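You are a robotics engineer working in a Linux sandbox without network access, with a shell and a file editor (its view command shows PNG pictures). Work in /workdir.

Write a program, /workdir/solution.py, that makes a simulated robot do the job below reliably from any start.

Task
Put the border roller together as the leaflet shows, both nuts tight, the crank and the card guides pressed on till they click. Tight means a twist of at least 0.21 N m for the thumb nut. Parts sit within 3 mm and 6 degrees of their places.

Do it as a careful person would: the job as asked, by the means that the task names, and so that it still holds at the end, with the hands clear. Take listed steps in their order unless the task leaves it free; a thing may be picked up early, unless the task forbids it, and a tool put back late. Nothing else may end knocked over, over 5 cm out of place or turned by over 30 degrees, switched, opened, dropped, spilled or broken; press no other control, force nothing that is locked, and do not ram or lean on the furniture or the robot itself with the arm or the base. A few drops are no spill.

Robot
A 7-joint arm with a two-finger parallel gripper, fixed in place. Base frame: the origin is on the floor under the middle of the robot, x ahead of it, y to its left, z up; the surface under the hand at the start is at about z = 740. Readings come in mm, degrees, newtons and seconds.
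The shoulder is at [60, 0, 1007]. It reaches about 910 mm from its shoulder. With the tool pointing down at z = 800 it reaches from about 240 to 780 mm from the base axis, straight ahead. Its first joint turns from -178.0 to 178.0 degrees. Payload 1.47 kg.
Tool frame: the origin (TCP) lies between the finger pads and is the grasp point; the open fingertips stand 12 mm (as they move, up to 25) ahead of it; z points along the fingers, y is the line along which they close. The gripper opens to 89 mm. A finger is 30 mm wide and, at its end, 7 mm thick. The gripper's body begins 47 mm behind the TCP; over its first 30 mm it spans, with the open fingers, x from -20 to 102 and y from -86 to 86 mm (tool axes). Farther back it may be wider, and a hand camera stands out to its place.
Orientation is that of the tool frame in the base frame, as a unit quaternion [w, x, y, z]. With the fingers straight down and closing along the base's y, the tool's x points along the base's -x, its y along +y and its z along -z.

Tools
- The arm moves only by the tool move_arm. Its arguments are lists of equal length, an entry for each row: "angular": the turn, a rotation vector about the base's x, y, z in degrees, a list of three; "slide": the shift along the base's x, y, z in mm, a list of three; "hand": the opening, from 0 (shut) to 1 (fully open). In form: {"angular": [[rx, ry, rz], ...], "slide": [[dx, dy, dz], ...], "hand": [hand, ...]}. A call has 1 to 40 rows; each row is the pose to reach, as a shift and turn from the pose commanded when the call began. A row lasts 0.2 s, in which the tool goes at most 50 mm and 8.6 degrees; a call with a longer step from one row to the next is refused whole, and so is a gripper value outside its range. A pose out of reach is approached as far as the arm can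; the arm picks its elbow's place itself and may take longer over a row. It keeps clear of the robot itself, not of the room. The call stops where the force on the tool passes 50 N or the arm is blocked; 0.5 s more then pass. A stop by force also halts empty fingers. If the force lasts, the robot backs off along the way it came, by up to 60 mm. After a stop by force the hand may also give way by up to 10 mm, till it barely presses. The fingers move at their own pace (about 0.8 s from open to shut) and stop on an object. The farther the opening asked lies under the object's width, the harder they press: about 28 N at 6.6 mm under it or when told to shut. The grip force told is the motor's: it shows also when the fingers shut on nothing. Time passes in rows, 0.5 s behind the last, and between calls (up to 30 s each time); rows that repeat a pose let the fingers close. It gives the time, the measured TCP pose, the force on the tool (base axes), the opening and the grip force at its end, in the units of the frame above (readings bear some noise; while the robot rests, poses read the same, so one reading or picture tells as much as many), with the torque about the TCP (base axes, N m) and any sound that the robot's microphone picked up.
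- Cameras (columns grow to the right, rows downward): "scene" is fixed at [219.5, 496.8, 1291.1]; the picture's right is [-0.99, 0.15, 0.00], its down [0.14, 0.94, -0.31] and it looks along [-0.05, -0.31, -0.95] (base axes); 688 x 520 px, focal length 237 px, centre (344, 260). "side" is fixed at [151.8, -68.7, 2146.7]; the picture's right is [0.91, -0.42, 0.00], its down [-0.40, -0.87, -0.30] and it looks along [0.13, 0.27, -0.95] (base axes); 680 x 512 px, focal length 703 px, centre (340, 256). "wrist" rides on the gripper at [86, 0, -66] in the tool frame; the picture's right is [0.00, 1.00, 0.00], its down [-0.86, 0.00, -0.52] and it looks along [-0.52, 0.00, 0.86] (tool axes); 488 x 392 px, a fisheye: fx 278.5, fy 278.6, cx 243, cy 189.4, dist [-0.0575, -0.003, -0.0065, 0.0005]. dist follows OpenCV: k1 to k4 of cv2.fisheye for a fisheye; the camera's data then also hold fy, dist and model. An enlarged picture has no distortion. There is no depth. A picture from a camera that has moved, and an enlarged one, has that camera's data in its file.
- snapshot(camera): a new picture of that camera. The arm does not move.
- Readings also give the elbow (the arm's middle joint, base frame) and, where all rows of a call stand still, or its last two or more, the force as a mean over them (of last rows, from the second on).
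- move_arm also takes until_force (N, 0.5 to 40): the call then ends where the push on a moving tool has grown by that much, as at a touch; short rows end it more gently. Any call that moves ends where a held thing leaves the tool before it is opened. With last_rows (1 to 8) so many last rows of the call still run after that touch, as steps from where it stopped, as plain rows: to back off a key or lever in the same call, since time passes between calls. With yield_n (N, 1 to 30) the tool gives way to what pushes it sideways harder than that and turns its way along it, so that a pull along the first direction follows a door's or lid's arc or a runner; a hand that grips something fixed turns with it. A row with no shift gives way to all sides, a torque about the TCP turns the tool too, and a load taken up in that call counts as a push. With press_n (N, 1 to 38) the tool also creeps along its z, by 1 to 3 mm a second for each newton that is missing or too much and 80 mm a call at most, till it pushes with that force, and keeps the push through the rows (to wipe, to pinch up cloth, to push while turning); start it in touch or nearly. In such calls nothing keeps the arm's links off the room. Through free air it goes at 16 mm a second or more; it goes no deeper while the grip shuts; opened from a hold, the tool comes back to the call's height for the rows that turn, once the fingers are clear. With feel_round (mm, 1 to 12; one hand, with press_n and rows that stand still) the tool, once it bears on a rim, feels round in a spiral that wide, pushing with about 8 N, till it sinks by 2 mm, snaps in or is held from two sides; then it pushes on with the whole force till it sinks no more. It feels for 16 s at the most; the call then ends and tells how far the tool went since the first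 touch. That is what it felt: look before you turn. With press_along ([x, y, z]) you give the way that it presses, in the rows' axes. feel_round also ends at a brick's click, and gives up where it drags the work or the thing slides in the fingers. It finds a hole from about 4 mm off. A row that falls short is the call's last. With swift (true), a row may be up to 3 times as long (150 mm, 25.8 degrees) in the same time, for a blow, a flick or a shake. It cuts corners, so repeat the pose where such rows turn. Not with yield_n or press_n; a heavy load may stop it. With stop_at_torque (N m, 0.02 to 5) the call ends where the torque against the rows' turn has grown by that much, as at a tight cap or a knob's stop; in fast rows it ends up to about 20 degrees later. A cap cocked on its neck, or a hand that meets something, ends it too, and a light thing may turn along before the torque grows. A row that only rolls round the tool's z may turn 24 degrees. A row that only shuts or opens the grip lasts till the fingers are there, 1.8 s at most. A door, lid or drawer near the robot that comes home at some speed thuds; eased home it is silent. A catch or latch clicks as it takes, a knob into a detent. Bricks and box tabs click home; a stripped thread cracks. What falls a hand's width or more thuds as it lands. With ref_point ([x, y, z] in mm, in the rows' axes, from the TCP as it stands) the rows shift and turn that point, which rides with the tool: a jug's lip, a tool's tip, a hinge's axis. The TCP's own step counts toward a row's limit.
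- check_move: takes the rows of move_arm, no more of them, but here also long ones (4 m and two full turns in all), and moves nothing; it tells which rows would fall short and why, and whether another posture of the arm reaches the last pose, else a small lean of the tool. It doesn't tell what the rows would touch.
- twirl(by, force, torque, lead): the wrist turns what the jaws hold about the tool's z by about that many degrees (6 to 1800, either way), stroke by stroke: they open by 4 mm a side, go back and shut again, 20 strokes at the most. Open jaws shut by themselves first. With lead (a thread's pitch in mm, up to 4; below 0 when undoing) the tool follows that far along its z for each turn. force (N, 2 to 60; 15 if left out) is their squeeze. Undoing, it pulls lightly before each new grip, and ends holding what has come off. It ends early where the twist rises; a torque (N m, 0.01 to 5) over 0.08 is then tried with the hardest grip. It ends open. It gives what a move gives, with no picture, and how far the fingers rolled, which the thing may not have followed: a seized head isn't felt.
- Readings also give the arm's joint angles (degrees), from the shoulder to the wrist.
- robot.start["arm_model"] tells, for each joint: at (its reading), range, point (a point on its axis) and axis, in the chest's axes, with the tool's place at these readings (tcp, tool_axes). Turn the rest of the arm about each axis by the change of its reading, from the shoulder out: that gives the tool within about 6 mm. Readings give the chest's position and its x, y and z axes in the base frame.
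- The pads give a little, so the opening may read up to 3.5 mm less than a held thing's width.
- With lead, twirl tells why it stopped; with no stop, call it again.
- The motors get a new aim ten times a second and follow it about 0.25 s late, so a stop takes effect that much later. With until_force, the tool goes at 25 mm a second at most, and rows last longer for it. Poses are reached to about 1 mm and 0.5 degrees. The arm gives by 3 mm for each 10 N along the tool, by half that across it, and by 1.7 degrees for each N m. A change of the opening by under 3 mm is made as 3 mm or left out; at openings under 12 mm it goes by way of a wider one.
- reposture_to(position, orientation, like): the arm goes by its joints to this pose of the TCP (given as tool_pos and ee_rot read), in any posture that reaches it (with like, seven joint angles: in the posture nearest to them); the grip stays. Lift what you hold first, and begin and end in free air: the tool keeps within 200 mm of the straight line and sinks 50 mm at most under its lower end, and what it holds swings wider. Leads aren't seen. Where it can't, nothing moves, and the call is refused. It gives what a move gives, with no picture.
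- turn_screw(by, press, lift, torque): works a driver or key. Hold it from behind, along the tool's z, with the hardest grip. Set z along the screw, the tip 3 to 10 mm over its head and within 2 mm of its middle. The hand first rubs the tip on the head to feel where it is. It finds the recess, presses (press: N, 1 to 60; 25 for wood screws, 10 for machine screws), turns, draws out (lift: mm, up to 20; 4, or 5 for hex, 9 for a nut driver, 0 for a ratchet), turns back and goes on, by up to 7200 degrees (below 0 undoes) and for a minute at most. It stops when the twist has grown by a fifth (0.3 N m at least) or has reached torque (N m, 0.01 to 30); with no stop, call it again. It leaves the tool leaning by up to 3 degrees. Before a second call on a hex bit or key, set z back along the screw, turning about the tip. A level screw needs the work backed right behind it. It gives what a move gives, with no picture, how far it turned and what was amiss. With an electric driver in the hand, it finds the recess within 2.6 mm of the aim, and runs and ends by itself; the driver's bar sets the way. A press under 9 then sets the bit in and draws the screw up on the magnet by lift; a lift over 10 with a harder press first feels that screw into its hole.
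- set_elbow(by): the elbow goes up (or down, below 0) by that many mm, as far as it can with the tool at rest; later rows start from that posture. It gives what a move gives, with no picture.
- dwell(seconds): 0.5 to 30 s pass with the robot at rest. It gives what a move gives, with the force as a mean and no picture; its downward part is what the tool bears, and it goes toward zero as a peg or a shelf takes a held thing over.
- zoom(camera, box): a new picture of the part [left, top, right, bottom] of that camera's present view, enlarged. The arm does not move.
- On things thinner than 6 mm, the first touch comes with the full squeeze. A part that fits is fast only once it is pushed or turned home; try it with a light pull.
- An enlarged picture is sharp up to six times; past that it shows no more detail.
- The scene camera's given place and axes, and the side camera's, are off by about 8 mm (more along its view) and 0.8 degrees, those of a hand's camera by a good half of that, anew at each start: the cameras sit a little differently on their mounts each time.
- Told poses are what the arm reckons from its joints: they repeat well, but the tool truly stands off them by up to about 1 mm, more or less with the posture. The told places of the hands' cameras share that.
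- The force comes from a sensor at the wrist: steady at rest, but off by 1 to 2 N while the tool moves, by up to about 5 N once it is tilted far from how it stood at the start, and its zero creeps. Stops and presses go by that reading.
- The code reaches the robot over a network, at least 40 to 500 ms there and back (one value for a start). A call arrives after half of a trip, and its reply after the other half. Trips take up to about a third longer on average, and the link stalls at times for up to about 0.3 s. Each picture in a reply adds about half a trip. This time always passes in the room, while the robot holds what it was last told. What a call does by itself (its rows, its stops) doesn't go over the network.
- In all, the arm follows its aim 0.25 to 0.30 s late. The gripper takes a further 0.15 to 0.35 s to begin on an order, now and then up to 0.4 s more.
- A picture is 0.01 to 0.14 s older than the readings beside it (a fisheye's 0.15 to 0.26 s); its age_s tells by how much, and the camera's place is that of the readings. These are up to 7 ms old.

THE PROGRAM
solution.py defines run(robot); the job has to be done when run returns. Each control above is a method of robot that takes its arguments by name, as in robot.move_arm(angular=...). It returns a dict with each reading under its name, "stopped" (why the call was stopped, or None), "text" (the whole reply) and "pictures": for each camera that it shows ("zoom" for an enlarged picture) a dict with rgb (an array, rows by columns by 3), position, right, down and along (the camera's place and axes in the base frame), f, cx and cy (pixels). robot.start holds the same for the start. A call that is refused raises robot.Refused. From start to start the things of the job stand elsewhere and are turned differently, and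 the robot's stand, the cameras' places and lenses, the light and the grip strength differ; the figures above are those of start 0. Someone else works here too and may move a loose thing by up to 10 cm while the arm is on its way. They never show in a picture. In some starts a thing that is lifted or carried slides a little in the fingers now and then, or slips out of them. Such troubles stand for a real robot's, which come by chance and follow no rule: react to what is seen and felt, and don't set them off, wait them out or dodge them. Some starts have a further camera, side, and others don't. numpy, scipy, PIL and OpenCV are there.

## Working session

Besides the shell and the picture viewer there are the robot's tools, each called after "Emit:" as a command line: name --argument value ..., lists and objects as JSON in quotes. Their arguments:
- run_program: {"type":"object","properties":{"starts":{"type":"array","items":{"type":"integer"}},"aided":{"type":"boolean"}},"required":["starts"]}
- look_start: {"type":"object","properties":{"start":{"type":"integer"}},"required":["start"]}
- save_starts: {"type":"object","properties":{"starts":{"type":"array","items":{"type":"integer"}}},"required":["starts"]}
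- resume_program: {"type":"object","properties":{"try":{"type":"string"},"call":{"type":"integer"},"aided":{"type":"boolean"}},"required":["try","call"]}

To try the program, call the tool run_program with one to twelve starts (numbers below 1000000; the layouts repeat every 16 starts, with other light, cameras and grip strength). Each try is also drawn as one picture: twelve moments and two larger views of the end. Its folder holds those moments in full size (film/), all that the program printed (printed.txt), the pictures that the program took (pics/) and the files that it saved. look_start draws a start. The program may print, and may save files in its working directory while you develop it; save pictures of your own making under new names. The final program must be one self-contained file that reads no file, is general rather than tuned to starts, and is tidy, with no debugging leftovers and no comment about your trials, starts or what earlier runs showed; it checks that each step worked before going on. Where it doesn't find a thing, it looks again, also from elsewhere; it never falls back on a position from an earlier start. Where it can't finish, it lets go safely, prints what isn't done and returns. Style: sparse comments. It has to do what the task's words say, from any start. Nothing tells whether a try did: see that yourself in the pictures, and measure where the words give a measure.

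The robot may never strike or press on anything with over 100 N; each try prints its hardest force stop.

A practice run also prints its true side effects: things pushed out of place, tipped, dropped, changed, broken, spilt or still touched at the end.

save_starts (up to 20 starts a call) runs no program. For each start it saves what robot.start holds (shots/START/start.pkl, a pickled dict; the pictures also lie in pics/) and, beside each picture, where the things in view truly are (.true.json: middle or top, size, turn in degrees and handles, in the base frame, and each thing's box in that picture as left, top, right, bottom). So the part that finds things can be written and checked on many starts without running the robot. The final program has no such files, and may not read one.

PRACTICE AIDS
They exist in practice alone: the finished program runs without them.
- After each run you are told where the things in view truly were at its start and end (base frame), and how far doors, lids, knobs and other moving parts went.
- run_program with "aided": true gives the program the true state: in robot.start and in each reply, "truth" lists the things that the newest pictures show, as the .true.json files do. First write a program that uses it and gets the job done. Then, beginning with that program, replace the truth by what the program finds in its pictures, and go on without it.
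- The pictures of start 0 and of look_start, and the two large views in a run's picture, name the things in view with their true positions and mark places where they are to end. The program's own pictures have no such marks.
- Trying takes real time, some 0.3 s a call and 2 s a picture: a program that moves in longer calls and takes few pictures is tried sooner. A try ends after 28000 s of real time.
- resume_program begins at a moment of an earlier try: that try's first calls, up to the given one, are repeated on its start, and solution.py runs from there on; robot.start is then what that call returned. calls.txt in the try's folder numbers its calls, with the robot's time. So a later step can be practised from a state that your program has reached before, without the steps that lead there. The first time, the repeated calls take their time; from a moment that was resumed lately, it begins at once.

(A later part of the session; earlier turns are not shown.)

```bash
cd /workdir/dev && cat p7_hand.py
```

```text
# ---------------------------------------------------------------- taking parts and laying them down

@dataclass
class Grasp:
    """A tool pose to grip at and, if the part is only to be laid down again, the one to let go at."""
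    tool: np.ndarray
    width: float
    opening: float
    to: np.ndarray = None


class Handler(Bench):
    def refit(self, thing, views):
        """Bring a thing's pose up to close views; it lies flat unless they show otherwise."""
        kind, screens = thing.kind, self.obstacles(thing, clutter=False)
        T, share = fit_part(views, kind, thing.T, (4, 4, 3, 8, 8, 8), 4, screens)
        if share < 0.8 and not kind.lookalikes():
            ray = thing.middle - views[-1].frame[:3, 3]
            starts = [about(thing.middle, rot(thing.T[:3, :3] @ axis, tilt)) @ thing.T for axis in (X, Y) for tilt in (-24, 24)]
            for start in starts + [shifted(thing.T, side * MAT * ray / ray[2]) for side in SIDES]:
                other = fit(views, kind.shape, start, (4, 4, 3, 12, 12, 8), 4, screens)
                T, share = max((T, share), (other[0], other[1] - 0.04), key=lambda f: f[1])
        rest, twin, tilt = kind.rest_of(T)
        if tilt < 8:
            flat = about(kind.middle(T), swing(twin[:3, :3] @ kind.rests[rest][2], Z)) @ T
            drop = min((level - kind.bottom(flat) for level in (self.floor, self.floor - MAT)), key=abs)
            if abs(drop) < 3:
                ray = kind.middle(flat) - views[-1].frame[:3, 3]
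                flat = shifted(flat, ray * drop / ray[2])
            loose = (2, 2, 0.02 if abs(drop) < 3 else 2, 0.01, 0.01, 3)
            flat, flat_share = fit(views, kind.shape, flat, loose, 2, screens)
            if flat_share > share - (0.15 if tilt < 3.5 else 0.04):
                T, share = flat, flat_share
        return T, share

    def look_at(self, thing, margin):
        return self.arm.view_of(apply(thing.T, thing.kind.shape.vertices), margin)

    def examine(self, thing, yaw):
        """Look at a thing from near by; returns the view if it is still about there."""
        kind = thing.kind
        self.arm.jaws(FULL_WIDTH)
        self.travel(self.vantage(thing.middle, 170 + kind.shape.radius / 2, yaw, 62))
        view = self.look_at(thing, 40)
        rivals = [thing] + [other for other in Chart(view, self.floor, self.fixed()).find(kind)
                            if np.linalg.norm(other.middle - thing.middle) < kind.shape.radius + 8]
        self.things.remove(thing)
        fits = [self.refit(rival, [view]) for rival in rivals]
        T, share = max(fits, key=lambda f: f[1] - 0.04 * bool(kind.rest_of(f[0])[0]))
        log('examine', kind.name, [round(f[1], 2) for f in fits], kind.rest_of(T)[::2], kind.middle(T))
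        rest, T, tilt = kind.rest_of(T)
        if share < (0.6 if rest or tilt > 5 or len(rivals) == 1 else 0.48):
            return None
        thing.T, thing.merit, thing.sure = T, max(thing.merit, share), True
        self.things.append(thing)
        return view

    def openings(self, width):
        return [min(width + gap, FULL_WIDTH) for gap in (14, 7)]

    def can_take(self, thing, opening, clutter=True):
        """A test of whether the open hand fits round a thing."""
        obstacles = self.obstacles(thing, clutter and thing.kind not in (PLAIN, DOTTED))
        floor = max(min(self.floor, max(thing.kind.bottom(thing.T), self.floor - MAT)) + 0.5, thing.felt)
        barred = [T for T, width in self.barred if width < opening + 1]

        def fits(T):
            return (not any(reach(T, B) < 6 and abs(T[:, 1] @ B[:, 1]) > 0.9 and T[:, 2] @ B[:, 2] > 0.98 for B in barred)
                    and self.clear(T, opening, 1, obstacles, floor=floor - 3)
                    and self.clear(T, opening, 0.5, [(thing.kind.shape, thing.T)], floor=floor))

        return fits

    def final_grasp(self, thing, places):
        """The grip with which a thing can go straight to its place, if there is one."""
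        kind = thing.kind
        if kind.rest_of(thing.T)[0] > (kind is CRANK):
            return None
        for k in (0, 1):
            options = []
            for i, (grip, width) in enumerate(kind.grips):
                opening = self.openings(width)[k]
                if np.isfinite(places[i]):
                    poses = [T @ grip for T in kind.variants(thing.T) if (T @ grip)[2, 2] < -0.3]
                    tool, cost = self.easiest(poses, (0, 15, 35), self.can_take(thing, opening))
                    if tool is not None:
                        options.append((cost + places[i], Grasp(tool, width, opening)))
            if options:
                return min(options, key=lambda option: option[0])[1]
        return None

    def passing_grips(self, thing, rest):
        """Grips (in the thing's axes) that clear the floor both as it lies and in another rest, best first."""
        kind, options = thing.kind, []
        ups = np.array([thing.T[2, :3], kind.rests[rest][2]])
        floors = np.array([max(kind.bottom(thing.T), min(self.floor, kind.middle(thing.T)[2] - 2), thing.felt)
                           - thing.T[2, 3], (kind.shape.vertices @ ups[1]).min()])
        round_on_top = kind.spin is not None and abs(ups[0] @ kind.spin) > 0.9 and abs(ups[1] @ kind.spin) > 0.9
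        for rank, (closing, width, points) in enumerate(kind.faces):
            if abs(ups[0] @ closing) > 0.45 or abs(ups[1] @ closing) > 0.2:
                continue
            down = -unit(ups[0] - closing * (ups[0] @ closing))
            for side, lean, zone in product(SIDES, range(-65, 66, 5), (range(-6, 7, 2), (-14, -12), (12, 14))):
                approach = rot(closing, lean) @ down
                R = np.column_stack([np.cross(side * closing, approach), side * closing, approach])
                tilts = np.degrees(np.arctan2(ups @ R[:, 0], -ups @ approach))
                if tilts.min() < -33 or tilts.max() > 66:
                    continue
                depth, aside = np.array(list(product(range(-2, 13), zone))).T
                tips = points.mean(0) + depth[:, None] * approach - aside[:, None] * R[:, 0]
                local = (points - tips[:, None]) @ R
                worth = np.mean((np.abs(local[..., 0]) < 14.5) & (local[..., 2] < -0.5), axis=1) - np.abs(aside) / 200
                worth *= (tips @ ups.T - 15 * np.abs(ups @ R[:, 0]) - floors).min(1) > 1.2
                k = len(worth) - 1 - worth[::-1].argmax()
                grip = grip_pose(points.mean(0), side * closing, approach, width, depth[k], aside[k])
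                if worth[k] > 0.2 and not kind.shape.touches(apply(grip, hand(width + 2).skin), 0):
                    cost = np.abs(tilts).sum() / 25 + max(0, -tilts.min() - 20) / 8 + 3 * max(0, 0.7 - worth[k])
                    cost += abs(aside[k]) / 20 + 2 * rank * (kind is GUIDES)
                    options += [(cost, turn(Z, spin) @ grip, width) for spin in range(0, 360, 30 if round_on_top else 360)]
        return sorted(options, key=lambda option: option[0])

    def free_spots(self, radius, but):
        """Bare places on the mat, the handiest first."""
        spots = apply(self.leaflet, [(x, y, 0) for x in range(-320, 321, 20) for y in range(-380, -20, 20)])
        bare, obstacles = np.zeros(len(spots), bool), self.obstacles(but)
        for chart in self.charts:
            bare = np.where(chart.room('seen', spots) > radius, chart.room('mat', spots) > radius, bare)
        spots = spots[bare]
        spots = spots[np.argsort(np.abs(np.linalg.norm((spots - self.arm.kin.shoulder)[:, :2], axis=1) - 500))]
        chosen = []
        for spot in spots:
            around = np.vstack([ring(r, 6, n=24) for r in np.linspace(3, radius, 6)]) + spot
            if all(np.linalg.norm(spot - other) > 45 for other in chosen) and not touching(around, obstacles, 4):
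                chosen.append(spot)
        return chosen

    def passing_grasp(self, thing, places):
        """A grip for laying a thing down where and how it can be taken better."""
        kind = thing.kind
        now, T, _ = kind.rest_of(thing.T)
        spots = self.free_spots(kind.shape.radius + 10, thing) or self.free_spots(kind.shape.radius, thing)
        for rest, clutter, k in product(range(max(1, min(now, 2))), (True, False), (0, 1)):
            for twin in kind.twins[:1 + bool(rest)]:
                turned = Thing(kind, T @ twin)
                turned.felt = thing.felt
                grips = self.passing_grips(turned, rest)
                cost = self.postures([turned.T @ grip for _, grip, _ in grips])[1] if grips else []
                tried = 0
                for i in np.argsort([c + g[0] for c, g in zip(cost, grips)]):
                    _, grip, width = grips[i]
                    tool, opening = turned.T @ grip, self.openings(width)[k]
                    if np.isfinite(cost[i]) and tried < 4 and self.easiest(
                            [tool], (0, 15, 35), self.can_take(thing, opening, clutter))[0] is not None:
                        tried += 1
                        to = self.spot_for(thing, rest, grip, opening, spots, places)
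                        if to is not None:
                            return Grasp(tool, width, opening, to)
        return None

    def spot_for(self, thing, rest, grip, opening, spots, places):
        """The tool pose for laying a thing down so that its next grip is possible."""
        kind, obstacles, was = thing.kind, self.obstacles(thing), (thing.T, thing.felt)
        laid = [kind.lying(rest, yaw, spot) for spot in spots[:14] for yaw in range(0, 360, 30)]
        if not laid:
            return None
        cost = self.postures([T @ grip for T in laid])[1] + np.arange(len(laid)) // 12 * 0.15
        if kind is GUIDES and not rest:
            cost += self.postures([T @ kind.grips[0][0] for T in laid])[1]
        try:
            for i in np.argsort(cost)[:min(40, np.isfinite(cost).sum())]:
                thing.T, thing.felt = laid[i], -np.inf
                if all(self.clear(shifted(laid[i] @ grip, lift * Z), opening, 4, obstacles, floor=self.floor - 3)
                       for lift in (0, 30)) and (
                        not places or (self.passing_room(thing) if rest else self.final_grasp(thing, places))):
                    return laid[i] @ grip
        finally:
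            thing.T, thing.felt = was
        return None

    def passing_room(self, thing):
        grips = self.passing_grips(thing, 0)[:12]
        return any(self.easiest([thing.T @ grip], (0, 35), self.can_take(thing, self.openings(width)[0]))[0] is not None
                   for _, grip, width in grips)

    def next_thing(self, kind):
        """The likeliest thing of a kind; the bench is looked over again while there is no likely one."""
        def worth(thing):
            doubts = sum(other is kind and np.linalg.norm(place - thing.middle) < 20 for other, place in self.doubts)
            return thing.merit - 0.12 * doubts

        for least in (0.4, 0.34, 0.34, 0.28, 0.28, 0.0)[self.searches:]:
            best = max((thing for thing in self.things if thing.kind is kind), key=worth, default=None)
            if best and worth(best) > least:
                return best
            self.searches += 1
            if self.searches in (2, 5):
                self.search_base(kind)
            elif self.searches < 5:
                self.survey(self.searches)
        raise Stuck(f'no {kind.name} is to be had')

    def search_base(self, kind):
        """Look for a part that has fallen onto the base or onto what stands on it."""
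        arm, middle, fixed, views, guesses = self.arm, apply(self.base, 45 * Z), self.fixed(), [], []
        colours, mounted = kind.colour.split(), [(BASE, np.eye(4))] + self.mounted
        levels = {DECK} | {int(apply(T, other.shape.vertices)[:, 2].max()) for other, T in self.mounted
                           if other in (BLOCKS, FEED, PADS, TOP)}
        arm.jaws(FULL_WIDTH)
        for yaw, elevation in ((180, 90), (100, 60), (260, 60)):
            self.travel(self.vantage(middle, 290, self.bearing(middle) + yaw, elevation))
            views.append(arm.view_of(apply(self.base, BASE.shape.vertices), 20))
            for level in levels:
                chart = Chart(views[-1], self.floor + level)
                for other, T in mounted:
                    if other.colour.split()[0] == colours[0]:
                        chart.erase(colours, other.shape, self.base @ T)
                guesses += [thing for thing in chart.find(kind, 0.1) if np.linalg.norm(thing.middle - middle) < 130]
        starts = [about(thing.middle, rot(thing.T[:3, :3] @ axis, tilt)) @ thing.T
                  for thing in sorted(guesses, key=lambda thing: -thing.merit)[:10]
                  for axis, tilt in ((X, 0), (X, -30), (X, 30), (Y, -30), (Y, 30))]
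        starts += [shifted(self.base @ STEPS[len(self.mounted)].place, lift * Z) for lift in (0, 10, 20, 30)]
        fits = [fit(views, kind.shape, T, (6, 6, 6, 15, 15, 10), 6, fixed) for T in starts]
        for T, share in sorted(fits, key=lambda f: -f[1]):
            core = (kind.middle(T) + 2 * apply(T, kind.shape.skin)) / 3
            if share > 0.5 and not touching(core, [(other.shape, self.base @ P) for other, P in self.mounted], -2) and (
                    max(colour_share(view, kind, T, fixed) for view in views) > 0.4):
                log('on base', share, kind.middle(T), kind.rest_of(T)[::2])
                note(kind, views, T, 'onbase')
                self.things.append(Thing(kind, stub_first(views, T) if kind is DOTTED else T, 1.0))
                return

    def look_round(self, point):
        """Take stock afresh of the things about a place."""
        self.arm.jaws(FULL_WIDTH)
        self.overlook(np.r_[point[:2], self.floor], 330)
        chart = Chart(self.arm.view([118, 50, 368, 300]), self.floor, self.fixed())
        self.charts.append(chart)
        self.things = [thing for thing in self.things if not chart.holds(thing)]
        self.take_stock(self.detect(chart))

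    def fetch(self, kind, places):
        """Take a part of this kind with a grip that it can be mounted with."""
        for _ in range(12):
            thing = self.next_thing(kind)
            grasp = self.final_grasp(thing, places)
            upright = grasp and grasp.tool[2, 2] < -0.8
            first = self.examine(thing, heading(-grasp.tool[:, 0]) if upright else self.bearing(thing.middle) + 180)
            self.doubts.append((kind, thing.middle))
            if first is None:
                self.look_round(thing.middle)
                continue
            grasp = self.final_grasp(thing, places) or self.passing_grasp(thing, places)
            if grasp is None:
                log('no grasp')
                self.doubts += [(kind, thing.middle)] * 3
            elif self.take(thing, grasp, first):
                self.doubts.pop()
                self.barred, self.searches = [], 0
                if grasp.to is None:
                    return
                self.lay_down(grasp.to, grasp.opening)
        raise Mishap(f'the {kind.name} could not be taken')

    def take(self, thing, grasp, first):
        arm, kind = self.arm, thing.kind
        self.travel(shifted(grasp.tool, 35 * Z), grasp.opening)
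        second = self.look_at(thing, 10)
        T, share = fit([second], kind.shape, thing.T, (6, 6, 0.1, 0.2, 0.2, 8), 4, self.obstacles(thing, clutter=False))
        if share < 0.45 or reach(T, thing.T) > 5:
            log('moved?', share, offset(thing.T, T))
            arm.rise(40)
            return False
        if kind is not GUIDES:
            T, share = self.refit(thing, [first, second])
        log('take', grasp.to is None, 'lean %.0f' % angle(grasp.tool[:3, 2], -Z), round(share, 2), offset(thing.T, T), kind.middle(T))
        note(kind, [first, second], T, 'mat')
        if kind.miss(T, thing.T)[1] > 30:
            thing.T = T
            arm.rise(40)
            return False
        if kind.spin is not None:
            T = pose(T[:3, 3], swing(thing.T[:3, :3] @ kind.spin, T[:3, :3] @ kind.spin) @ thing.T[:3, :3])
        tool, thing.T = T @ inv(thing.T) @ grasp.tool, T
        arm.settle(shifted(tool, 35 * Z))
        if arm.feel(-35 * Z, 4):
            short = arm.T[2, 3] - tool[2, 3]
            log('touched', short)
            if short > 1.5:
                tips = apply(arm.T, hand(grasp.width).skin)[:, 2].min()
                arm.rise(60)
                if tips < self.floor + 1.5:
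                    thing.felt = tips + 1
                else:
                    self.barred.append((tool, grasp.opening))
                    self.look_round(thing.middle)
                return False
            tool = shifted(arm.T, 0.7 * Z)
        arm.settle(tool)
        if not arm.grip(grasp.width):
            log('no grip', arm.width)
            arm.jaws(grasp.opening)
            arm.rise(60)
            return False
        self.things.remove(thing)
        self.held, self.held_width, self.held_rest = Thing(kind, inv(arm.T) @ T), arm.width, kind.rest_of(T)[0]
        self.held.T = shifted(self.held.T, -(inv(arm.T) @ tool)[1, 3] * Y)
        log('gripped', arm.width, offset(arm.T, tool))
        arm.go(shifted(arm.T, 36 * Z), 8)
        return True

    def check_held(self):
        """Measure how the part sits in the fingers."""
        held, arm = self.held, self.arm
        shape, T = held.kind.shape, arm.T @ held.T
        view = arm.view_of(apply(T, shape.vertices), 10)
        axes = pose(apply(T, shape.middle), arm.T[:3, :3])
        steady, _ = fit([view], shape, T, (0.7, 0.7, 0.4, 0.1, 0.4, 0.4), 3, axes=axes)
        found, share = fit([view], shape, T, (3, 1, 3, 0.3, 6, 0.5), 3, axes=axes)
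        if share < 0.75:
            for shift, tilt in product((0 * X, 5 * X, -5 * X, 5 * Z), (0, -12, 12)):
                moved = axes @ pose(shift, rot(Y, tilt))
                other = fit([view], shape, moved @ inv(axes) @ T, (4, 1, 4, 0.3, 8, 0.5), 4, axes=moved)
                found, share = max((found, share), (other[0], other[1] - 0.05), key=lambda f: f[1])
        log('held', offset(axes, steady @ inv(T) @ axes), round(share, 2), offset(axes, found @ inv(T) @ axes))
        note(held.kind, [view], steady, 'held')
        slid = np.linalg.norm(held.kind.middle(steady) - axes[:3, 3]) > 1.7 or apart(found, T)[1] > 3.5 or (
            np.linalg.norm(held.kind.middle(found) - axes[:3, 3]) > 3)
        if share > 0.35:
            held.T = inv(arm.T) @ (found if slid else steady)

    def lay_down(self, tool, opening):
        arm = self.arm
        laid = tool @ self.held.T
        self.travel(shifted(tool, 45 * Z))
        self.check_held()
        tool = shifted(tool, (self.floor - self.held.kind.bottom(tool @ self.held.T)) * Z)
        if not arm.feel((tool[2, 3] + 10 - arm.T[2, 3]) * Z, 5):
            arm.feel(-13 * Z, 2, 2.5)
        log('laid', arm.T[2, 3] - tool[2, 3])
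        if arm.T[2, 3] > tool[2, 3] + 5:
            self.clutter.append((Shape([rod(25, 0, 20)]), pose([*self.held.kind.middle(laid)[:2], self.floor])))
            raise Mishap('the place for laying the part down is taken')
        self.things.append(Thing(self.held.kind, laid, 1.0))
        self.let_go(opening)

    def put_aside(self):
        """Lay what the hand holds on a bare place."""
        kind, opening = self.held.kind, self.arm.width + 8
        thing = Thing(kind, self.arm.T @ self.held.T)
        spots = self.free_spots(kind.shape.radius + 10, None) or self.free_spots(kind.shape.radius, None)
        tool = self.spot_for(thing, self.held_rest, inv(self.held.T), opening, spots, None)
        if tool is None:
            raise Mishap(f'there is no room to put the {kind.name} down')
        self.lay_down(tool, opening)

    def let_go(self, opening):
        self.held = None
        self.arm.jaws(opening)
        self.arm.rise(45)
```

```bash
cd /workdir/dev && cat p8_job.py dbg.py t_2.py bench.py off.py
```

```text
# ---------------------------------------------------------------- the job

TWIST, PITCH = 0.3, 1.25


@dataclass
class Step:
    """A part and its pose on the base.

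    entry: how far short of that pose it first meets anything.
    proud: how far short of it the part stands before it is pressed or screwed home.
    """
    kind: Kind
    place: np.ndarray
    entry: float
    proud: float = 0.0

    @property
    def way(self):
        return X if self.kind is CRANK else Z

    def poses(self):
        """The poses, all as good as each other, that the fingers can bring the part to."""
        T = shifted(self.place, self.proud * self.way)
        return [T @ turn(X, 90 * side) for side in SIDES] if self.kind is CRANK else self.kind.variants(T)


def on_posts(kind, x, y, z, proud=0.0):
    return Step(kind, pose((x, y, z)), POST_TOP - z - proud, proud)


UPPER, LID, AXLE = DECK + BLOCK, DECK + 2 * BLOCK, NOTCH + 5.7
STEPS = [
    *(on_posts(BLOCKS, i * POST_X, 0, DECK) for i in SIDES),
    Step(PLAIN, pose((0, 0, DECK + AXLE)), 12),
    *(Step(kind, pose((0, j * 54, DECK - SLOT)), SLOT) for kind, j in ((FEED, -1), (EXIT, 1))),
    *(Step(GUIDES, pose((x, -54, DECK - SLOT + TABLE)), 3, 2.7) for x, _ in GUIDE_HOLES),
    *(on_posts(BLOCKS, i * POST_X, 0, UPPER) for i in SIDES),
    Step(DOTTED, pose((0, 0, UPPER + AXLE)), 12),
    *(on_posts(PADS, i * POST_X, 0, LID) for i in SIDES),
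    on_posts(TOP, 0, 0, LID + PAD),
    *(on_posts(NUTS, i * POST_X, i * POST_Y, LID + PAD + BRIDGE, 8) for i in SIDES),
    Step(CRANK, pose((65, 0, UPPER + AXLE), rot(X, -90)), 16)]


class Job(Handler):
    def way(self, step):
        return self.base[:3, :3] @ step.way

    def place_for(self, step, grip, width):
        """The easiest tool pose that mounts the part with this grip, and its cost."""
        obstacles = self.obstacles()
        poses = [self.base @ T @ grip for T in step.poses() if (T @ grip)[2, 2] < 0]
        return self.easiest(poses, (0, 15, step.entry + 8, step.entry + 30),
                            lambda T: self.clear(T, width + 7, 0.3, obstacles))

    def play(self, kind):
        """How a mounted part stands off its place, in the base's axes."""
        place = next(T for mounted, T in self.mounted if mounted is kind)
        T = self.base @ place
        view = self.arm.view_of(apply(T, rect(86, 44, TABLE) if kind is FEED else along_x(rod(13, 40, 81))), 5)
        screens = [screen for screen in self.fixed() + self.in_hand() if screen[0] is not kind.shape]
        found, share = fit([view], kind.shape, T, (1.5, 1.5, 0.2, 0.1, 0.1, 0.7), 2.5, screens)
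        log('play', round(share, 2), offset(T, found))
        note(kind, [view], found, 'play')
        return inv(self.base) @ found @ inv(place) if share > 0.4 else np.eye(4)

    def line_up(self, step, goal, aside):
        """Hold the part just short of its goal on the base; returns the tool pose that takes it there."""
        arm, spin = self.arm, step.kind.spin
        for _ in range(3):
            self.check_held()
            if not self.check_base():
                raise Mishap('the base is not where it was')
            play = self.play(FEED) if step.kind is GUIDES else self.play(DOTTED) if step.kind is CRANK else np.eye(4)
            if spin is not None:
                R = (inv(self.base) @ arm.T @ self.held.T)[:3, :3]
                goal = pose(goal[:3, 3], swing(R @ spin, goal[:3, :3] @ spin) @ R)
            tool, way = self.base @ play @ goal @ inv(self.held.T), self.way(step)
            sight = (tool @ self.held.T)[:3, 3] - apply(tool, arm.mount[:3])
            tool = shifted(tool, aside * unit(sight - way * (sight @ way)))
            hover = shifted(tool, (step.entry + 6) * way)
            far, turned = apart(arm.T, hover)
            if turned > 25 or not self.clear(tool, arm.width, 0, self.fixed()):
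                raise Mishap(f'the {step.kind.name} sits badly in the fingers')
            arm.settle(hover)
            if far < 4 and turned < 3:
                break
        return tool

    def bring(self, step):
        """Carry the part to just short of its place; returns the pose on the base that it is to take."""
        arm, way = self.arm, self.way(step)
        tool, _ = self.place_for(step, inv(self.held.T), arm.width)
        if tool is None:
            raise Mishap(f'the {step.kind.name} sits badly in the fingers')
        hover = shifted(tool, (step.entry + 8) * way)
        above = max(0, self.floor + POST_TOP + 8 - self.held.kind.bottom(hover @ self.held.T))
        self.travel(shifted(hover, above * Z))
        if above > 1 and arm.feel(-above * Z, 6):
            raise Mishap('something is in the way')
        return inv(self.base) @ tool @ self.held.T

    def seat(self, step, goal):
        """Slide the part home, feeling for the way in where it catches."""
        arm = self.arm

        def short():
            return (arm.T[:3, 3] - tool[:3, 3]) @ way

        for aside in (0, 1.2, -1.2, 2.4, -2.4):
            tool, way = self.line_up(step, goal, aside), self.way(step)
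            log('hover', aside, offset(tool, shifted(arm.T, -short() * way)))
            arm.feel(-(short() + (1 if step.kind is GUIDES else 3)) * way, 12)
            log('seat', short(), arm.force, arm.sounds)
            if short() > 1.2 and step.kind is GUIDES:
                arm.feel(-3 * way, 8, 1.5)
                log('again', short(), arm.force)
            elif short() > 2:
                arm.rows([arm.T] * 3, press_n=10, feel_round=2.5, press_along=(-way).tolist())
                log('felt', short(), arm.force, said(arm.reading))
                if 2 < short() < step.entry - 2:
                    arm.feel(-(short() + 3) * way, 12)
                    log('on', short())
            if short() < (1.2 if step.kind is GUIDES else 2):
                if step.kind is CRANK and 'snap' not in arm.sounds and not arm.feel(-6 * way, 18, 1.5):
                    if 'snap' not in arm.sounds:
                        raise Mishap('the crank met no shaft')
                if arm.force @ way > 4:
                    arm.rows([shifted(arm.T, min(0.25 * arm.force @ way, 3) * way)] * 2)
                return
            arm.line(shifted(arm.T, (step.entry + 8 - short()) * way), 6)
        raise Mishap(f'the {step.kind.name} does not go into its place')

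    def press(self, step):
        """Push a guide or the crank home with the shut fingers."""
        arm, way, T = self.arm, self.way(step), self.base @ step.place
        if step.kind is GUIDES:
            poses = [grip_pose(apply(T, 16 * Z), rot(Z, a) @ X, -Z, 0, 0) for a in range(0, 360, 15)]
        else:
            poses = [grip_pose(apply(T, 30 * X), side * way, -Z, 0, 5) for side in SIDES]
        obstacles, back = self.obstacles(), (step.entry + step.proud + 5) * way
        start, _ = self.easiest([shifted(P, back) for P in poses], (0, 40, 80), lambda P: self.clear(P, 0, 4, obstacles))
        if start is None:
            raise Mishap(f'there is no room to press the {step.kind.name}')
        self.travel(shifted(start, 80 * Z))
        arm.jaws(0)
        arm.go(start)
        arm.settle(start)
        for force in (10, 18, 26):
            arm.feel(-((arm.T[:3, 3] - start[:3, 3] + back) @ way + 10) * way, force, 2.5)
            short = (arm.T[:3, 3] - start[:3, 3] + back) @ way
            log('press', short, arm.sounds)
            if 'snap' in arm.sounds or short < -3:
                break
        arm.line(shifted(arm.T, 10 * way), 5)
        arm.rise(50)
        if 'snap' not in arm.sounds and not -1.5 < short < 1:
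            raise Mishap(f'the {step.kind.name} did not click')

    def tighten(self, step):
        """Spin a nut down its post until the twist rises."""
        arm = self.arm
        grip, width = NUTS.grips[0]
        if self.held is None:
            tool, _ = self.place_for(step, grip, width)
            if tool is None:
                raise Mishap('there is no room to turn the thumb nut')
            self.travel(shifted(tool, 30 * Z), width + 12)
            arm.settle(shifted(tool, 30 * Z))
            arm.feel(-33 * Z, 4)
        home = (self.base @ step.place @ grip)[2, 3]
        self.held = arm.gripped = stopped = None
        for _ in range(6):
            stopped = arm.call('twirl', by=1800, force=20, torque=TWIST, lead=PITCH)
            log('twirl', arm.T[2, 3] - home, said(arm.reading))
            if stopped or arm.T[2, 3] < home - 6:
                break
        arm.opening = arm.width / FULL_WIDTH
        self.let_go(width + 14)
        if 'torque asked' not in (stopped or '') or not self.sits(step, near=True, home=True):
            raise Mishap('the thumb nut is not tight')

    def seen_at(self, step, view, lift):
        """The part's pose and the share of its edges found, sought at a distance short of its place."""
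        kind, T = step.kind, self.base @ shifted(step.place, lift * step.way)
        starts = [T @ turn(X, a) for a in range(-90, 91, 15)] if kind is CRANK else [T]
        loose = (1.5, 1.5, 2.5, 3, 3, 3)
        return max((fit([view], kind.shape, P, loose, 3, self.fixed()) for P in starts), key=lambda f: f[1])

    def sits(self, step, near, home=False):
        """Whether the part is seen in its place, or ready to be pressed or screwed home."""
        kind, T = step.kind, self.base @ step.place
        for yaw in ([None] if near else []) + [140, 230, 40]:
            if yaw is not None:
                self.arm.jaws(FULL_WIDTH)
                self.travel(self.vantage(kind.middle(T), 200, self.bearing(T[:3, 3]) + yaw, 55))
            view = self.arm.view_of(apply(T, kind.shape.vertices), 12)
            slack = 0 if home else step.entry - 4 if kind is CRANK else step.proud
            found, share = max((self.seen_at(step, view, lift) for lift in np.arange(0, slack + 2, 4)),
                               key=lambda f: f[1])
            off = apply(inv(self.base), found[:3, 3]) - step.place[:3, 3]
            off -= step.way * np.clip(off @ step.way, 0, slack)
            colour = colour_share(view, kind, found, self.fixed())
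            log('sits', yaw, share, colour, off, kind.miss(found, T)[1])
            note(kind, [view], found, 'sits')
            if kind is DOTTED and stub_contrast([view], found) <= max(1, stub_contrast([view], found @ turn(Z, 180))):
                log('stub', stub_contrast([view], found), stub_contrast([view], found @ turn(Z, 180)))
                continue
            if share > 0.55 and colour > 0.24 and np.linalg.norm(off) < 2.5 and (
                    kind is CRANK or kind.miss(found, T)[1] < 5 + slack):
                return True
        return False

    def mount(self, step):
        arm, kind = self.arm, step.kind
        self.fetch(kind, [self.place_for(step, *grip)[1] for grip in kind.grips])
        goal = self.bring(step)
        arm.sounds.clear()
        self.seat(step, goal)
        if kind is not NUTS:
            self.let_go(arm.width + 7)
            if 'snap' not in arm.sounds and not self.sits(step, near=True):
                raise Mishap(f'the {kind.name} is not in its place')

    def fasten(self, step):
        if step.kind is NUTS:
            self.tighten(step)
        elif step.kind in (GUIDES, CRANK) and 'snap' not in self.arm.sounds:
            self.press(step)

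    def get_clear(self, step):
        """Draw back from whatever the hand was at, and see whether it still holds its part."""
        arm = self.arm
        arm.gripped = None
        if self.held:
            width = arm.width
            arm.rows([arm.T] * 4)
            if min(width, arm.width) < self.held_width - min(6, self.held_width / 2):
                self.held = None
            elif step.kind is CRANK and reach(arm.T @ self.held.T, self.base @ step.place) < step.entry + 3:
                arm.feel((step.entry + 5) * self.way(step), 10)
        height = self.floor + POST_TOP + 70 - arm.T[2, 3]
        for _ in range(3):
            if height > 0 and arm.feel(height * Z, 15) and self.held:
                self.held = None
                arm.jaws(arm.width + 10)
            height = min(self.floor + POST_TOP + 68 - arm.T[2, 3], height)
        if self.held:
            arm.gripped = arm.width

    def recover(self, step):
        """Empty the hand and take stock; returns whether the step's part has come to its place anyhow."""
        arm = self.arm
        where = arm.T[:3, 3]
        self.get_clear(step)
        if not self.held:
            arm.jaws(FULL_WIDTH)
        self.refind_base()
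        if self.held:
            self.put_aside()
            return False
        if np.linalg.norm((where - self.base[:3, 3])[:2]) < 170:
            if self.sits(step, near=False):
                return True
            self.search_base(step.kind)
        self.look_round(where)
        return False

    def do(self, step):
        """One step of the leaflet, taken up again after mishaps."""
        troubled = False
        self.arm.sounds.clear()
        self.searches = 0
        for attempt in range(8):
            try:
                if not (troubled and self.recover(step)):
                    self.mount(step)
                self.fasten(step)
                self.mounted.append((step.kind, step.place))
                return
            except Mishap as mishap:
                log('MISHAP', mishap, traceback.format_exc().count('\n'), [f.name for f in traceback.extract_tb(mishap.__traceback__)][1:])
                troubled = mishap
        raise troubled

    def get_ready(self):
        for attempt in range(4):
            try:
                self.calibrate(attempt)
                return self.survey()
            except Mishap as mishap:
                log('MISHAP', mishap)
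                if attempt == 3:
                    raise
                self.arm.rise(max(0, self.floor + 200 - self.arm.T[2, 3]))

    def withdraw(self):
        """Leave the hand empty and well over the bench."""
        arm = self.arm
        if self.held:
            try:
                self.get_clear(STEPS[len(self.mounted)])
                if self.held:
                    self.put_aside()
            except Mishap:
                arm.gripped = None
                arm.feel(-250 * Z, 3)
                self.let_go(arm.width + 10)
        arm.rise(max(0, self.floor + 220 - arm.T[2, 3]))


def run(robot):
    job = Job(robot)
    try:
        job.get_ready()
        for step in STEPS:
            job.do(step)
        print('The border roller is assembled.')
    except (Mishap, Stuck, robot.Refused) as trouble:
        print(f'Stopped: {trouble}. Not done:', ', '.join(step.kind.name for step in STEPS[len(job.mounted):]))
    job.withdraw()
import pickle,time as _t,traceback,os
np.set_printoptions(suppress=True,linewidth=170,precision=2)
class Spy:
    def __init__(s,robot): s.r=robot; s.start=robot.start; s.Refused=robot.Refused; s.n=0; s.truth=robot.start.get('truth',[]); s.pics=0
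    def __getattr__(s,name):
        f=getattr(s.r,name)
        def g(**a):
            s.n+=1
            if s.n==1400: raise RuntimeError('too long')
            try: r=f(**a)
            except s.Refused as e:
                log('REFUSED',name,str(e)[:200]); raise
            if r.get('truth'): s.truth=r['truth']
            if r.get('stopped') and 'as much as was asked' not in r['stopped'] and name!='twirl' and 'feel_round' not in a: log('STOP',name,r['stopped'][:160],r['tool_pos'],r['width'])
            if r.get('heard') and r['heard']!='snap': log('HEARD',r['heard'])
            return r
        return g
VIEWS=[]
_view=Arm.view
def view(self,box=None):
    v=_view(self,box); VIEWS.append((self.robot.n,cv2.imencode('.png',v.rgb)[1],v.f,v.c,v.dist,v.frame,v.told,v.tool,self.width)); v.n=self.robot.n; return v
Arm.view=view
def dump(extra=None): pickle.dump((VIEWS,extra),open('views.pkl','wb'))
SPY=[None]
LOG=open('log.txt','w',buffering=1)
def log(*a): print('  ',SPY[0].n,*[round(float(x),2) if isinstance(x,(float,np.floating)) else x for x in a],file=LOG)
def truth(name,near):
    c=[x for x in SPY[0].truth if x['name']==name]
    return min(c,key=lambda x:np.linalg.norm(np.array(x['centre'])-near)) if c else None
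def save_state(j,i):
    pickle.dump(dict(mount=j.arm.mount,camera=j.arm.camera,floor=j.floor,base=j.base,leaflet=j.leaflet,things=[(t.kind.name,t.T,t.merit,t.sure) for t in j.things],clutter=[c.solids for c,_ in j.clutter],mounted=[(k.name,T) for k,T in j.mounted],charts=[(c.view.n) for c in j.charts],call=SPY[0].n),open(f'state{i}.pkl','wb'))
NOTES=[]
def note(kind,views,T,tag): NOTES.append((kind.name,[v.n for v in views],T,tag))
def dump(extra=None): pickle.dump((VIEWS,extra),open('views.pkl','wb')); pickle.dump(NOTES,open('notes.pkl','wb'))
def load_state(j,path):
    s=pickle.load(open(path,'rb')); K={k.name:k for k in KIT}
    j.arm.mount,j.arm.camera,j.floor,j.base,j.leaflet=[s[k] for k in ('mount','camera','floor','base','leaflet')]
    j.things=[]
    for n,T,m,sure in s['things']: t=Thing(K[n],T,m); t.sure=sure; j.things.append(t)
    j.clutter=[(Shape(c),np.eye(4)) for c in s['clutter']]; j.mounted=[(K[n],T) for n,T in s['mounted']]
    for n,rgb,f,c,dist,frame,told,tool,w in s['chartviews']:
        v=View(dict(rgb=rgb if rgb.ndim==3 else cv2.imdecode(rgb,1),f=f[0],fy=f[1],cx=c[0],cy=c[1],position=told[:3,3],right=told[:3,0],down=told[:3,1],along=told[:3,2]),tool,w)
        v.c,v.dist,v.frame,v.n=c,dist,frame,n; j.charts.append(Chart(v,j.floor,j.fixed())); VIEWS.append((v.n,rgb,f,c,dist,frame,told,tool,w))
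    j.arm.opening=s['opening']; SPY[0].n=s['call']
def save_state(j,i):
    ns=[c.view.n for c in j.charts]
    pickle.dump(dict(mount=j.arm.mount,camera=j.arm.camera,floor=j.floor,base=j.base,leaflet=j.leaflet,things=[(t.kind.name,t.T,t.merit,t.sure) for t in j.things],clutter=[c.solids for c,_ in j.clutter],mounted=[(k.name,T) for k,T in j.mounted],chartviews=[v for v in VIEWS if v[0] in ns],opening=j.arm.opening,call=SPY[0].n),open(f'state{i}.pkl','wb'))
def said(r):
    skip=('time','tool_pos','ee_rot','contact_force','moment','width','grip_force','joint','elbow','chest','mean force','truth','pictures')
    return ' | '.join(l[:260] for l in r['text'].split('\n') if l and not l.startswith(skip))+' '+str({k:v for k,v in r.items() if not k.startswith(skip+('text','stopped'))})[:200]
RESUME=None
def run(robot):
    robot=SPY[0]=Spy(robot); now=robot.start
    if RESUME: robot.start=pickle.load(open(f'/workdir/runs/{RESUME[0]}/start.pkl','rb'))
    pickle.dump(robot.start,open('start.pkl','wb'))
    j=Job(robot); t=_t.process_time(); first=0; j.arm.reading=now
    try:
        if RESUME:
            load_state(j,f'/workdir/runs/{RESUME[0]}/state{RESUME[1]}.pkl'); first=RESUME[1]
            if os.path.exists('/workdir/dev/patch.py'): exec(open('/workdir/dev/patch.py').read())
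        else:
            j.get_ready(); log('cal',j.arm.mount,j.base[:3,3],heading(j.base[:,0]),_t.process_time()-t)
            log(' | '.join(k.name[:5]+':'+''.join(' %.2f/%d'%(th.merit,k.rest_of(th.T)[0]) for th in j.things if th.kind is k) for k in KIT))
        for i,step in list(enumerate(STEPS))[first:]:
            print('STEP',i,step.kind.name,robot.n,'%.0f'%(_t.process_time()-t),file=LOG); save_state(j,i)
            j.do(step)
        print('DONE')
    except Exception as e: traceback.print_exc(file=LOG); print('FAILED',len(j.mounted),repr(e)[:100])
    try: j.withdraw()
    except Exception: traceback.print_exc(file=LOG)
    dump((j.base,j.leaflet,j.floor,robot.start.get('truth')))
import sys; sys.path.insert(0,'/workdir/dev')
from off import *
from multiprocessing import Pool
import os
def mkview(t):
    n,rgb,f,c,dist,frame,told,tool,w=t
    v=View(dict(rgb=rgb if rgb.ndim==3 else cv2.imdecode(rgb,1),f=f[0],fy=f[1],cx=c[0],cy=c[1],position=told[:3,3],right=told[:3,0],down=told[:3,1],along=told[:3,2]),tool,w)
    v.c,v.dist,v.frame,v.n=c,dist,frame,n; return v
def truth_of(r):
    s=int(r.split('start')[1])%16
    return pickle.load(open(f'/workdir/dev/truth.pkl','rb'))[s]
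def setup(r):
    s=pickle.load(open(f'/workdir/runs/{r}/state0.pkl','rb')); st=pickle.load(open(f'/workdir/runs/{r}/start.pkl','rb'))
    class R: start=st; Refused=Exception
    b=Job(R()); b.floor,b.base,b.leaflet,b.arm.mount=s['floor'],s['base'],s['leaflet'],s['mount']
    b.charts=[Chart(mkview(t),b.floor,b.fixed()) for t in s['chartviews']]
    return b,st
def one(r):
    cv2.setNumThreads(1)
    b,st=setup(r); t=time.time(); b.take_stock([th for c in b.charts for th in b.detect(c)])
    tr=st.get('truth') or truth_of(r); out=r[4:]+' %.0fs '%(time.time()-t); miss=[]; used=set()
    for k in KIT:
        out+='|'+k.name[:3]
        for x in [x for x in tr if x['name']==k.name]:
            c=[th for th in b.things if th.kind is k and np.linalg.norm(th.middle-x['centre'])<9]
            if c: out+=' %02.0f%s'%(c[0].merit*100,'r%d'%k.rest_of(c[0].T)[0] if k.rest_of(c[0].T)[0] else ''); used.add(id(c[0]))
            else: out+=' --'
            if not c or c[0].merit<0.45: miss.append((r,k.name,x['centre']))
        f=[th.merit for th in b.things if th.kind is k and id(th) not in used and (th.merit>0.38 or k is CRANK)]
        if f: out+=' F'+','.join('%02.0f'%(m*100) for m in f)
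    return out,miss
def maskpic(c):
    im=np.zeros_like(c.rgb,dtype=np.uint8)
    for k,col in dict(mat=(90,90,90),wood=(40,80,130),purple=(200,0,200),red=(0,0,255),teal=(200,200,0),yellow=(0,255,255),white=(255,255,255),black=(255,0,0),dotted=(0,255,0)).items(): im[c.masks[k]>0]=col
    return im
if __name__=='__main__':
    with Pool(2) as p: res=p.map(one,sys.argv[1:])
    miss=[]
    for o,m in res: print(o); miss+=m
    ims=[]
    for r,name,p in miss[:24]:
        b,_=setup(r); p=np.array(p,float)
        def sc(c):
            q=c.cells(p).astype(int); w=np.pad(c.seen,400)[q[1]+360:q[1]+440,q[0]+360:q[0]+440] if (q>-300).all() else np.zeros(1)
            return w.sum()
        c=max(b.charts,key=sc); q=c.cells(p).astype(int).clip(-300,1000); h=75
        cut=lambda im: np.pad(im,((500,500),(500,500),(0,0)))[q[1]+500-h:q[1]+500+h,q[0]+500-h:q[0]+500+h]
        a=cut((255*(c.rgb[...,::-1]/255)**.7).astype(np.uint8)).copy(); cv2.putText(a,r.split('start')[1]+name[:4],(2,12),0,.45,(0,255,255),1)
        ims+=[a,cut(maskpic(c))]
    if ims: sheet(ims,10,150)
import pickle,sys,time,glob,json
src=''.join(open(f).read()+'\n\n' for f in sorted(glob.glob('/workdir/dev/p[0-9]_*.py')))
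open('/tmp/sol_off.py','w').write(src); sys.path.insert(0,'/tmp')
from sol_off import *
np.set_printoptions(suppress=True,linewidth=170,precision=2)
def load(r):
    return {k:View(p,pose(p['tp'],p['tR']),p.get('w',88.7)) for k,p in pickle.load(open(f'/workdir/runs/{r}/shots.pkl','rb')).items()}
def overlay(v,items,g=.7,screens=()):
    im=(255*(v.rgb[...,::-1]/255.)**g).astype(np.uint8).copy()
    for sh,T in items:
        e=Edges(v,sh,T,1,screens)
        if e.count:
            for q in v.project(apply(T,e.points)): cv2.circle(im,(int(q[0]*16),int(q[1]*16)),10,(0,255,0),-1,cv2.LINE_AA,4)
    return im
def P(x,y,yaw,z=746): return pose([x,y,z],rot(Z,yaw))
M0=np.array([86,0,-65.5,0,0,0.])
class Lazy(dict):
    def __getitem__(s,n):
        n,rgb,f,c,dist,frame,told,tool,w=dict.__getitem__(s,n)
        v=View(dict(rgb=rgb if rgb.ndim==3 else cv2.imdecode(rgb,1),f=f[0],fy=f[1],cx=c[0],cy=c[1],position=told[:3,3],right=told[:3,0],down=told[:3,1],along=told[:3,2]),tool,w)
        v.c,v.dist,v.frame,v.n=c,dist,frame,n; return v
def views(r):
    V,extra=pickle.load(open(f'/workdir/runs/{r}/views.pkl','rb'))
    return Lazy({t[0]:t for t in V}),extra
def sheet(ims,cols=4,size=488):
    ims=[cv2.resize(i,None,fx=size/max(i.shape[:2]),fy=size/max(i.shape[:2]),interpolation=cv2.INTER_AREA) for i in ims]
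    ims=[np.pad(i,((0,size-i.shape[0]),(0,size-i.shape[1]),(0,0))) for i in ims]
    while len(ims)%cols: ims.append(ims[0]*0)
    cv2.imwrite('/tmp/m.png',np.vstack([np.hstack(ims[i:i+cols]) for i in range(0,len(ims),cols)]))
def label(im,t): cv2.putText(im,str(t),(4,22),0,.7,(0,255,255),2); return im
```

```bash
cd /workdir/runs && ls | tail -20; for r in 021_start15 021_start12 021_start14; do echo == $r; tail -n 45 $r/log.txt | cut -c1-200; done
```

```text
018_start3
018_start4
018_start5
018_start6
019_start1
019_start10
019_start11
019_start13
019_start15
019_start6
019_start7
019_start8
019_start9
020_start13
021_start1
021_start12
021_start14
021_start15
021_start7
021_start9
== 021_start15
   196 take False lean 65 0.78 [-0.08  0.36 -0.   -0.   -0.    0.07] [236.26 689.28 759.93]
   200 gripped 36.0 [-0.3  -0.05  0.43 -0.09 -0.06 -0.13]
   205 held [ 0.09  0.09 -0.14  0.    0.32  0.25] 0.76 [ 0.13 -0.4  -0.18 -0.14  0.32  0.46]
   207 laid 0.46
   213 examine exit table [0.66, 0.66] (1, 0.0006058280576433655) [299.06 440.23 786.67]
   219 take False lean 60 0.55 [-0.02  0.35  0.15 -0.1  -0.   -0.01] [298.65 440.29 786.67]
   224 gripped 44.1 [ 0.44 -0.15  0.68 -0.05 -0.3   0.06]
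   230 held [ 0.01 -0.1  -0.04 -0.    0.08 -0.03] 0.3 [ -4.52  -0.12   1.3    0.13 -10.96  -0.36]
   231 laid 18.33
   231 MISHAP the place for laying the part down is taken 13 ['mount', 'fetch', 'lay_down']
   236 base 0.9 [-0.06  0.16  0.    0.   -0.   -0.04]
   240 held [-0.05 -0.07  0.04 -0.    0.01 -0.01] 0.34 [ -3.59   0.4    0.2    0.2  -10.29  -0.49]
   241 laid 21.0
   241 MISHAP the place for laying the part down is taken 13 ['recover', 'put_aside', 'lay_down']
   247 base 0.93 [ 0.2  -0.06  0.01  0.   -0.    0.02]
   251 held [-0.02  0.1  -0.02 -0.    0.08  0.03] 0.28 [ -4.14  -0.12   0.98   0.13 -10.43  -0.45]
   252 laid 21.3
   252 MISHAP the place for laying the part down is taken 13 ['recover', 'put_aside', 'lay_down']
   258 base 0.93 [ 0.23  0.31  0.01  0.   -0.    0.  ]
   262 held [ 0.08  0.08 -0.01  0.   -0.02 -0.02] 0.27 [-3.89  0.36  1.03  0.04 12.91 -0.07]
   263 laid 21.6
   263 MISHAP the place for laying the part down is taken 13 ['recover', 'put_aside', 'lay_down']
   266 STOP reposture_to the held thing left the tool; the commanded pose is now the measured one [787.2, 223.0, 953.6] 29.6
   266 HEARD thud
   266 MISHAP the part slipped out of the fingers 18 ['recover', 'refind_base', 'travel', 'swing_to', 'call']
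   271 base 0.7 [-0.58 -0.35  0.02  0.    0.   -0.11]
   276 examine exit table [0.86, 0.87] (3, 7.108915389017919e-05) [728.7  299.91 765.93]
   276 no grasp
   303 examine exit table [0.78, 0.78] (3, 6.9884384818971375e-06) [728.7  299.96 765.93]
   303 no grasp
Traceback (most recent call last):
  File "solution.py", line 2005, in run
    j.do(step)
    ~~~~^^^^^^
  File "solution.py", line 1891, in do
    self.mount(step)
    ~~~~~~~~~~^^^^^^
  File "solution.py", line 1830, in mount
    self.fetch(kind, [self.place_for(step, *grip)[1] for grip in kind.grips])
    ~~~~~~~~~~^^^^^^^^^^^^^^^^^^^^^^^^^^^^^^^^^^^^^^^^^^^^^^^^^^^^^^^^^^^^^^^
  File "solution.py", line 1496, in fetch
    thing = self.next_thing(kind)
  File "solution.py", line 1452, in next_thing
    raise Stuck(f'no {kind.name} is to be had')
<run_path>.Stuck: no exit table is to be had
== 021_start12
   306 take True lean 65 0.99 [ 0.    0.53  1.07  0.01  0.01 -0.  ] [553.8  -79.73 752.95]
   312 gripped 14.0 [-0.33  0.36  0.04  0.1  -0.01 -0.05]
   319 held [-0.17  0.07 -0.01  0.01  0.05 -0.05] 0.89 [ 0.18  0.1  -0.4   0.05  2.04 -0.06]
   320 base 0.78 [-0.23 -0.05  0.02  0.    0.   -0.03]
   321 play 0.99 [-0.01  0.29  0.27 -0.   -0.02  0.12]
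   322 hover 0 [-0.12  0.52  0.06 -0.07 -0.05  0.16]
   323 seat -0.07 [-0.4 -0.7  2. ] []
   326 sits None 1.0 1.0 [ 0.32 -0.53  0.  ] 0.11
   332 press 0.6 ['snap']
STEP 7 bearing block 334 56
   338 examine bearing block [0.99, 0.99] (0, 5.66007498585801e-05) [275.04 405.47 758.53]
   341 take True lean 0 0.98 [-0.13 -0.12  0.   -0.   -0.   -0.  ] [274.98 405.3  758.53]
   343 gripped 49.9 [-0.15  0.03  0.18  0.06 -0.22 -0.09]
   348 held [-0.38 -0.61 -0.82  0.    0.09 -0.01] 0.98 [-0.14 -0.61 -1.08 -0.02 -0.03 -0.02]
   349 base 0.78 [ 0.73 -0.19  0.03 -0.    0.    0.05]
   353 held [ 0.39  0.05  0.05  0.    0.01 -0.04] 0.94 [ 0.42  0.05  0.03 -0.01 -0.01 -0.06]
   354 base 0.85 [-0.28  0.26 -0.   -0.   -0.   -0.01]
   355 hover 0 [-0.22  0.52  0.   -0.23  0.02  0.11]
   356 seat 3.77 [-0.1 -0.3  0.6] []
   357 felt 2.77 [-0.5  0.   1.2] the tool went since the first touch: [-0.9, -0.6, -0.7] | stopped in row 3: it sank and bears again, or is held from two sides; the commanded pose is now the measured
   358 on 2.77
   360 held [ 0.42  0.17  0.24  0.    0.09 -0.16] 0.96 [-0.62  0.09  1.97  0.06 -2.13 -0.21]
   361 base 0.84 [ 0.07  0.03 -0.01  0.   -0.   -0.05]
   363 hover 1.2 [-0.46  0.33  0.    0.03 -0.29 -0.1 ]
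   364 seat 2.43 [-1.2  0.2  8.4] []
   365 felt 1.83 [ 0.  -0.2  1. ] the tool went since the first touch: [-0.7, -0.7, -0.7] | stopped in row 3: it sank and bears again, or is held from two sides; the commanded pose is now the measured
   368 sits None 0.98 0.97 [-0.06 -0.04  1.02] 1.08
STEP 8 bearing block 368 58
   373 examine bearing block [0.85, 0.86] (2, 0.00015909539855389883) [159.24 320.28 771.12]
   373 no grasp
Traceback (most recent call last):
  File "solution.py", line 2005, in run
    j.do(step)
    ~~~~^^^^^^
  File "solution.py", line 1891, in do
    self.mount(step)
    ~~~~~~~~~~^^^^^^
  File "solution.py", line 1830, in mount
    self.fetch(kind, [self.place_for(step, *grip)[1] for grip in kind.grips])
    ~~~~~~~~~~^^^^^^^^^^^^^^^^^^^^^^^^^^^^^^^^^^^^^^^^^^^^^^^^^^^^^^^^^^^^^^^
  File "solution.py", line 1496, in fetch
    thing = self.next_thing(kind)
  File "solution.py", line 1452, in next_thing
    raise Stuck(f'no {kind.name} is to be had')
<run_path>.Stuck: no bearing block is to be had
== 021_start14
   291 take True lean 65 1.0 [ 0.01  0.89 -0.1  -0.43  0.   -0.  ] [111.63 496.98 752.75]
   293 touched 11.72
   301 examine card guide [0.99, 0.99] (0, 1.3687032762131918e-05) [111.39 496.12 752.74]
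   307 take False lean 0 1.0 [ 0.01  0.83  0.44  0.09  0.01 -0.  ] [111.41 497.05 752.75]
   313 gripped 13.5 [-0.44  0.04 -0.02  0.06  0.21  0.17]
   316 held [-0.51 -0.34 -0.2   0.   -0.03 -0.1 ] 0.99 [-0.33 -0.36 -0.42  0.   -0.24 -0.13]
   318 laid -0.21
   326 examine card guide [1.0, 1.0] (0, 0.0) [168.21 494.23 752.74]
   333 take True lean 65 0.98 [ 0.01  0.89  0.59 -0.32  0.   -0.  ] [168.13 495.32 752.75]
   336 gripped 13.5 [ 0.42 -0.06  0.   -0.05 -0.2   0.11]
   342 held [ 0.27  0.19  0.06 -0.    0.03  0.01] 0.83 [ 1.06  0.18 -0.71  0.03  2.51 -0.03]
   343 base 0.85 [-0.51  0.14  0.02 -0.   -0.   -0.47]
   344 play 0.97 [-0.1   0.12  0.22 -0.03  0.03  0.38]
   347 hover 0 [-0.45  0.28  0.21 -0.44 -0.05  0.06]
   348 seat -0.34 [ 0.1 -0.2  0.5] []
   351 sits None 1.0 1.0 [-0.05 -0.02  0.  ] 0.11
   356 press 0.6 ['snap']
STEP 6 card guide 358 80
   362 examine card guide [0.99, 0.99] (0, 3.115981406865207e-05) [410.46 527.44 752.75]
   367 take False lean 10 1.0 [0.01 0.86 1.24 1.41 0.02 0.  ] [411.29 528.61 752.75]
   370 touched 11.43
   378 examine card guide [0.99, 0.99] (0, 2.9365345670993478e-05) [410.76 527.94 752.75]
   383 take False lean 10 1.0 [0.01 0.67 0.54 1.27 0.01 0.  ] [411.36 528.43 752.75]
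   386 touched 11.73
   479 examine card guide [0.54, 0.99] (0, 2.7079568232672354e-05) [410.62 527.74 752.74]
   484 take False lean 45 0.97 [ 0.01  0.05 -0.4   0.55  0.    0.  ] [410.59 527.34 752.75]
   488 touched 11.3
   496 examine card guide [0.99, 0.99] (0, 2.1983635233495318e-05) [410.27 527.84 752.75]
   501 take False lean 5 1.0 [ 0.01  1.16  0.67  1.14  0.01 -0.  ] [411.39 528.41 752.76]
   505 touched 9.91
Traceback (most recent call last):
  File "solution.py", line 2005, in run
    j.do(step)
    ~~~~^^^^^^
  File "solution.py", line 1891, in do
    self.mount(step)
    ~~~~~~~~~~^^^^^^
  File "solution.py", line 1830, in mount
    self.fetch(kind, [self.place_for(step, *grip)[1] for grip in kind.grips])
    ~~~~~~~~~~^^^^^^^^^^^^^^^^^^^^^^^^^^^^^^^^^^^^^^^^^^^^^^^^^^^^^^^^^^^^^^^
  File "solution.py", line 1496, in fetch
    thing = self.next_thing(kind)
  File "solution.py", line 1452, in next_thing
    raise Stuck(f'no {kind.name} is to be had')
<run_path>.Stuck: no card guide is to be had
```

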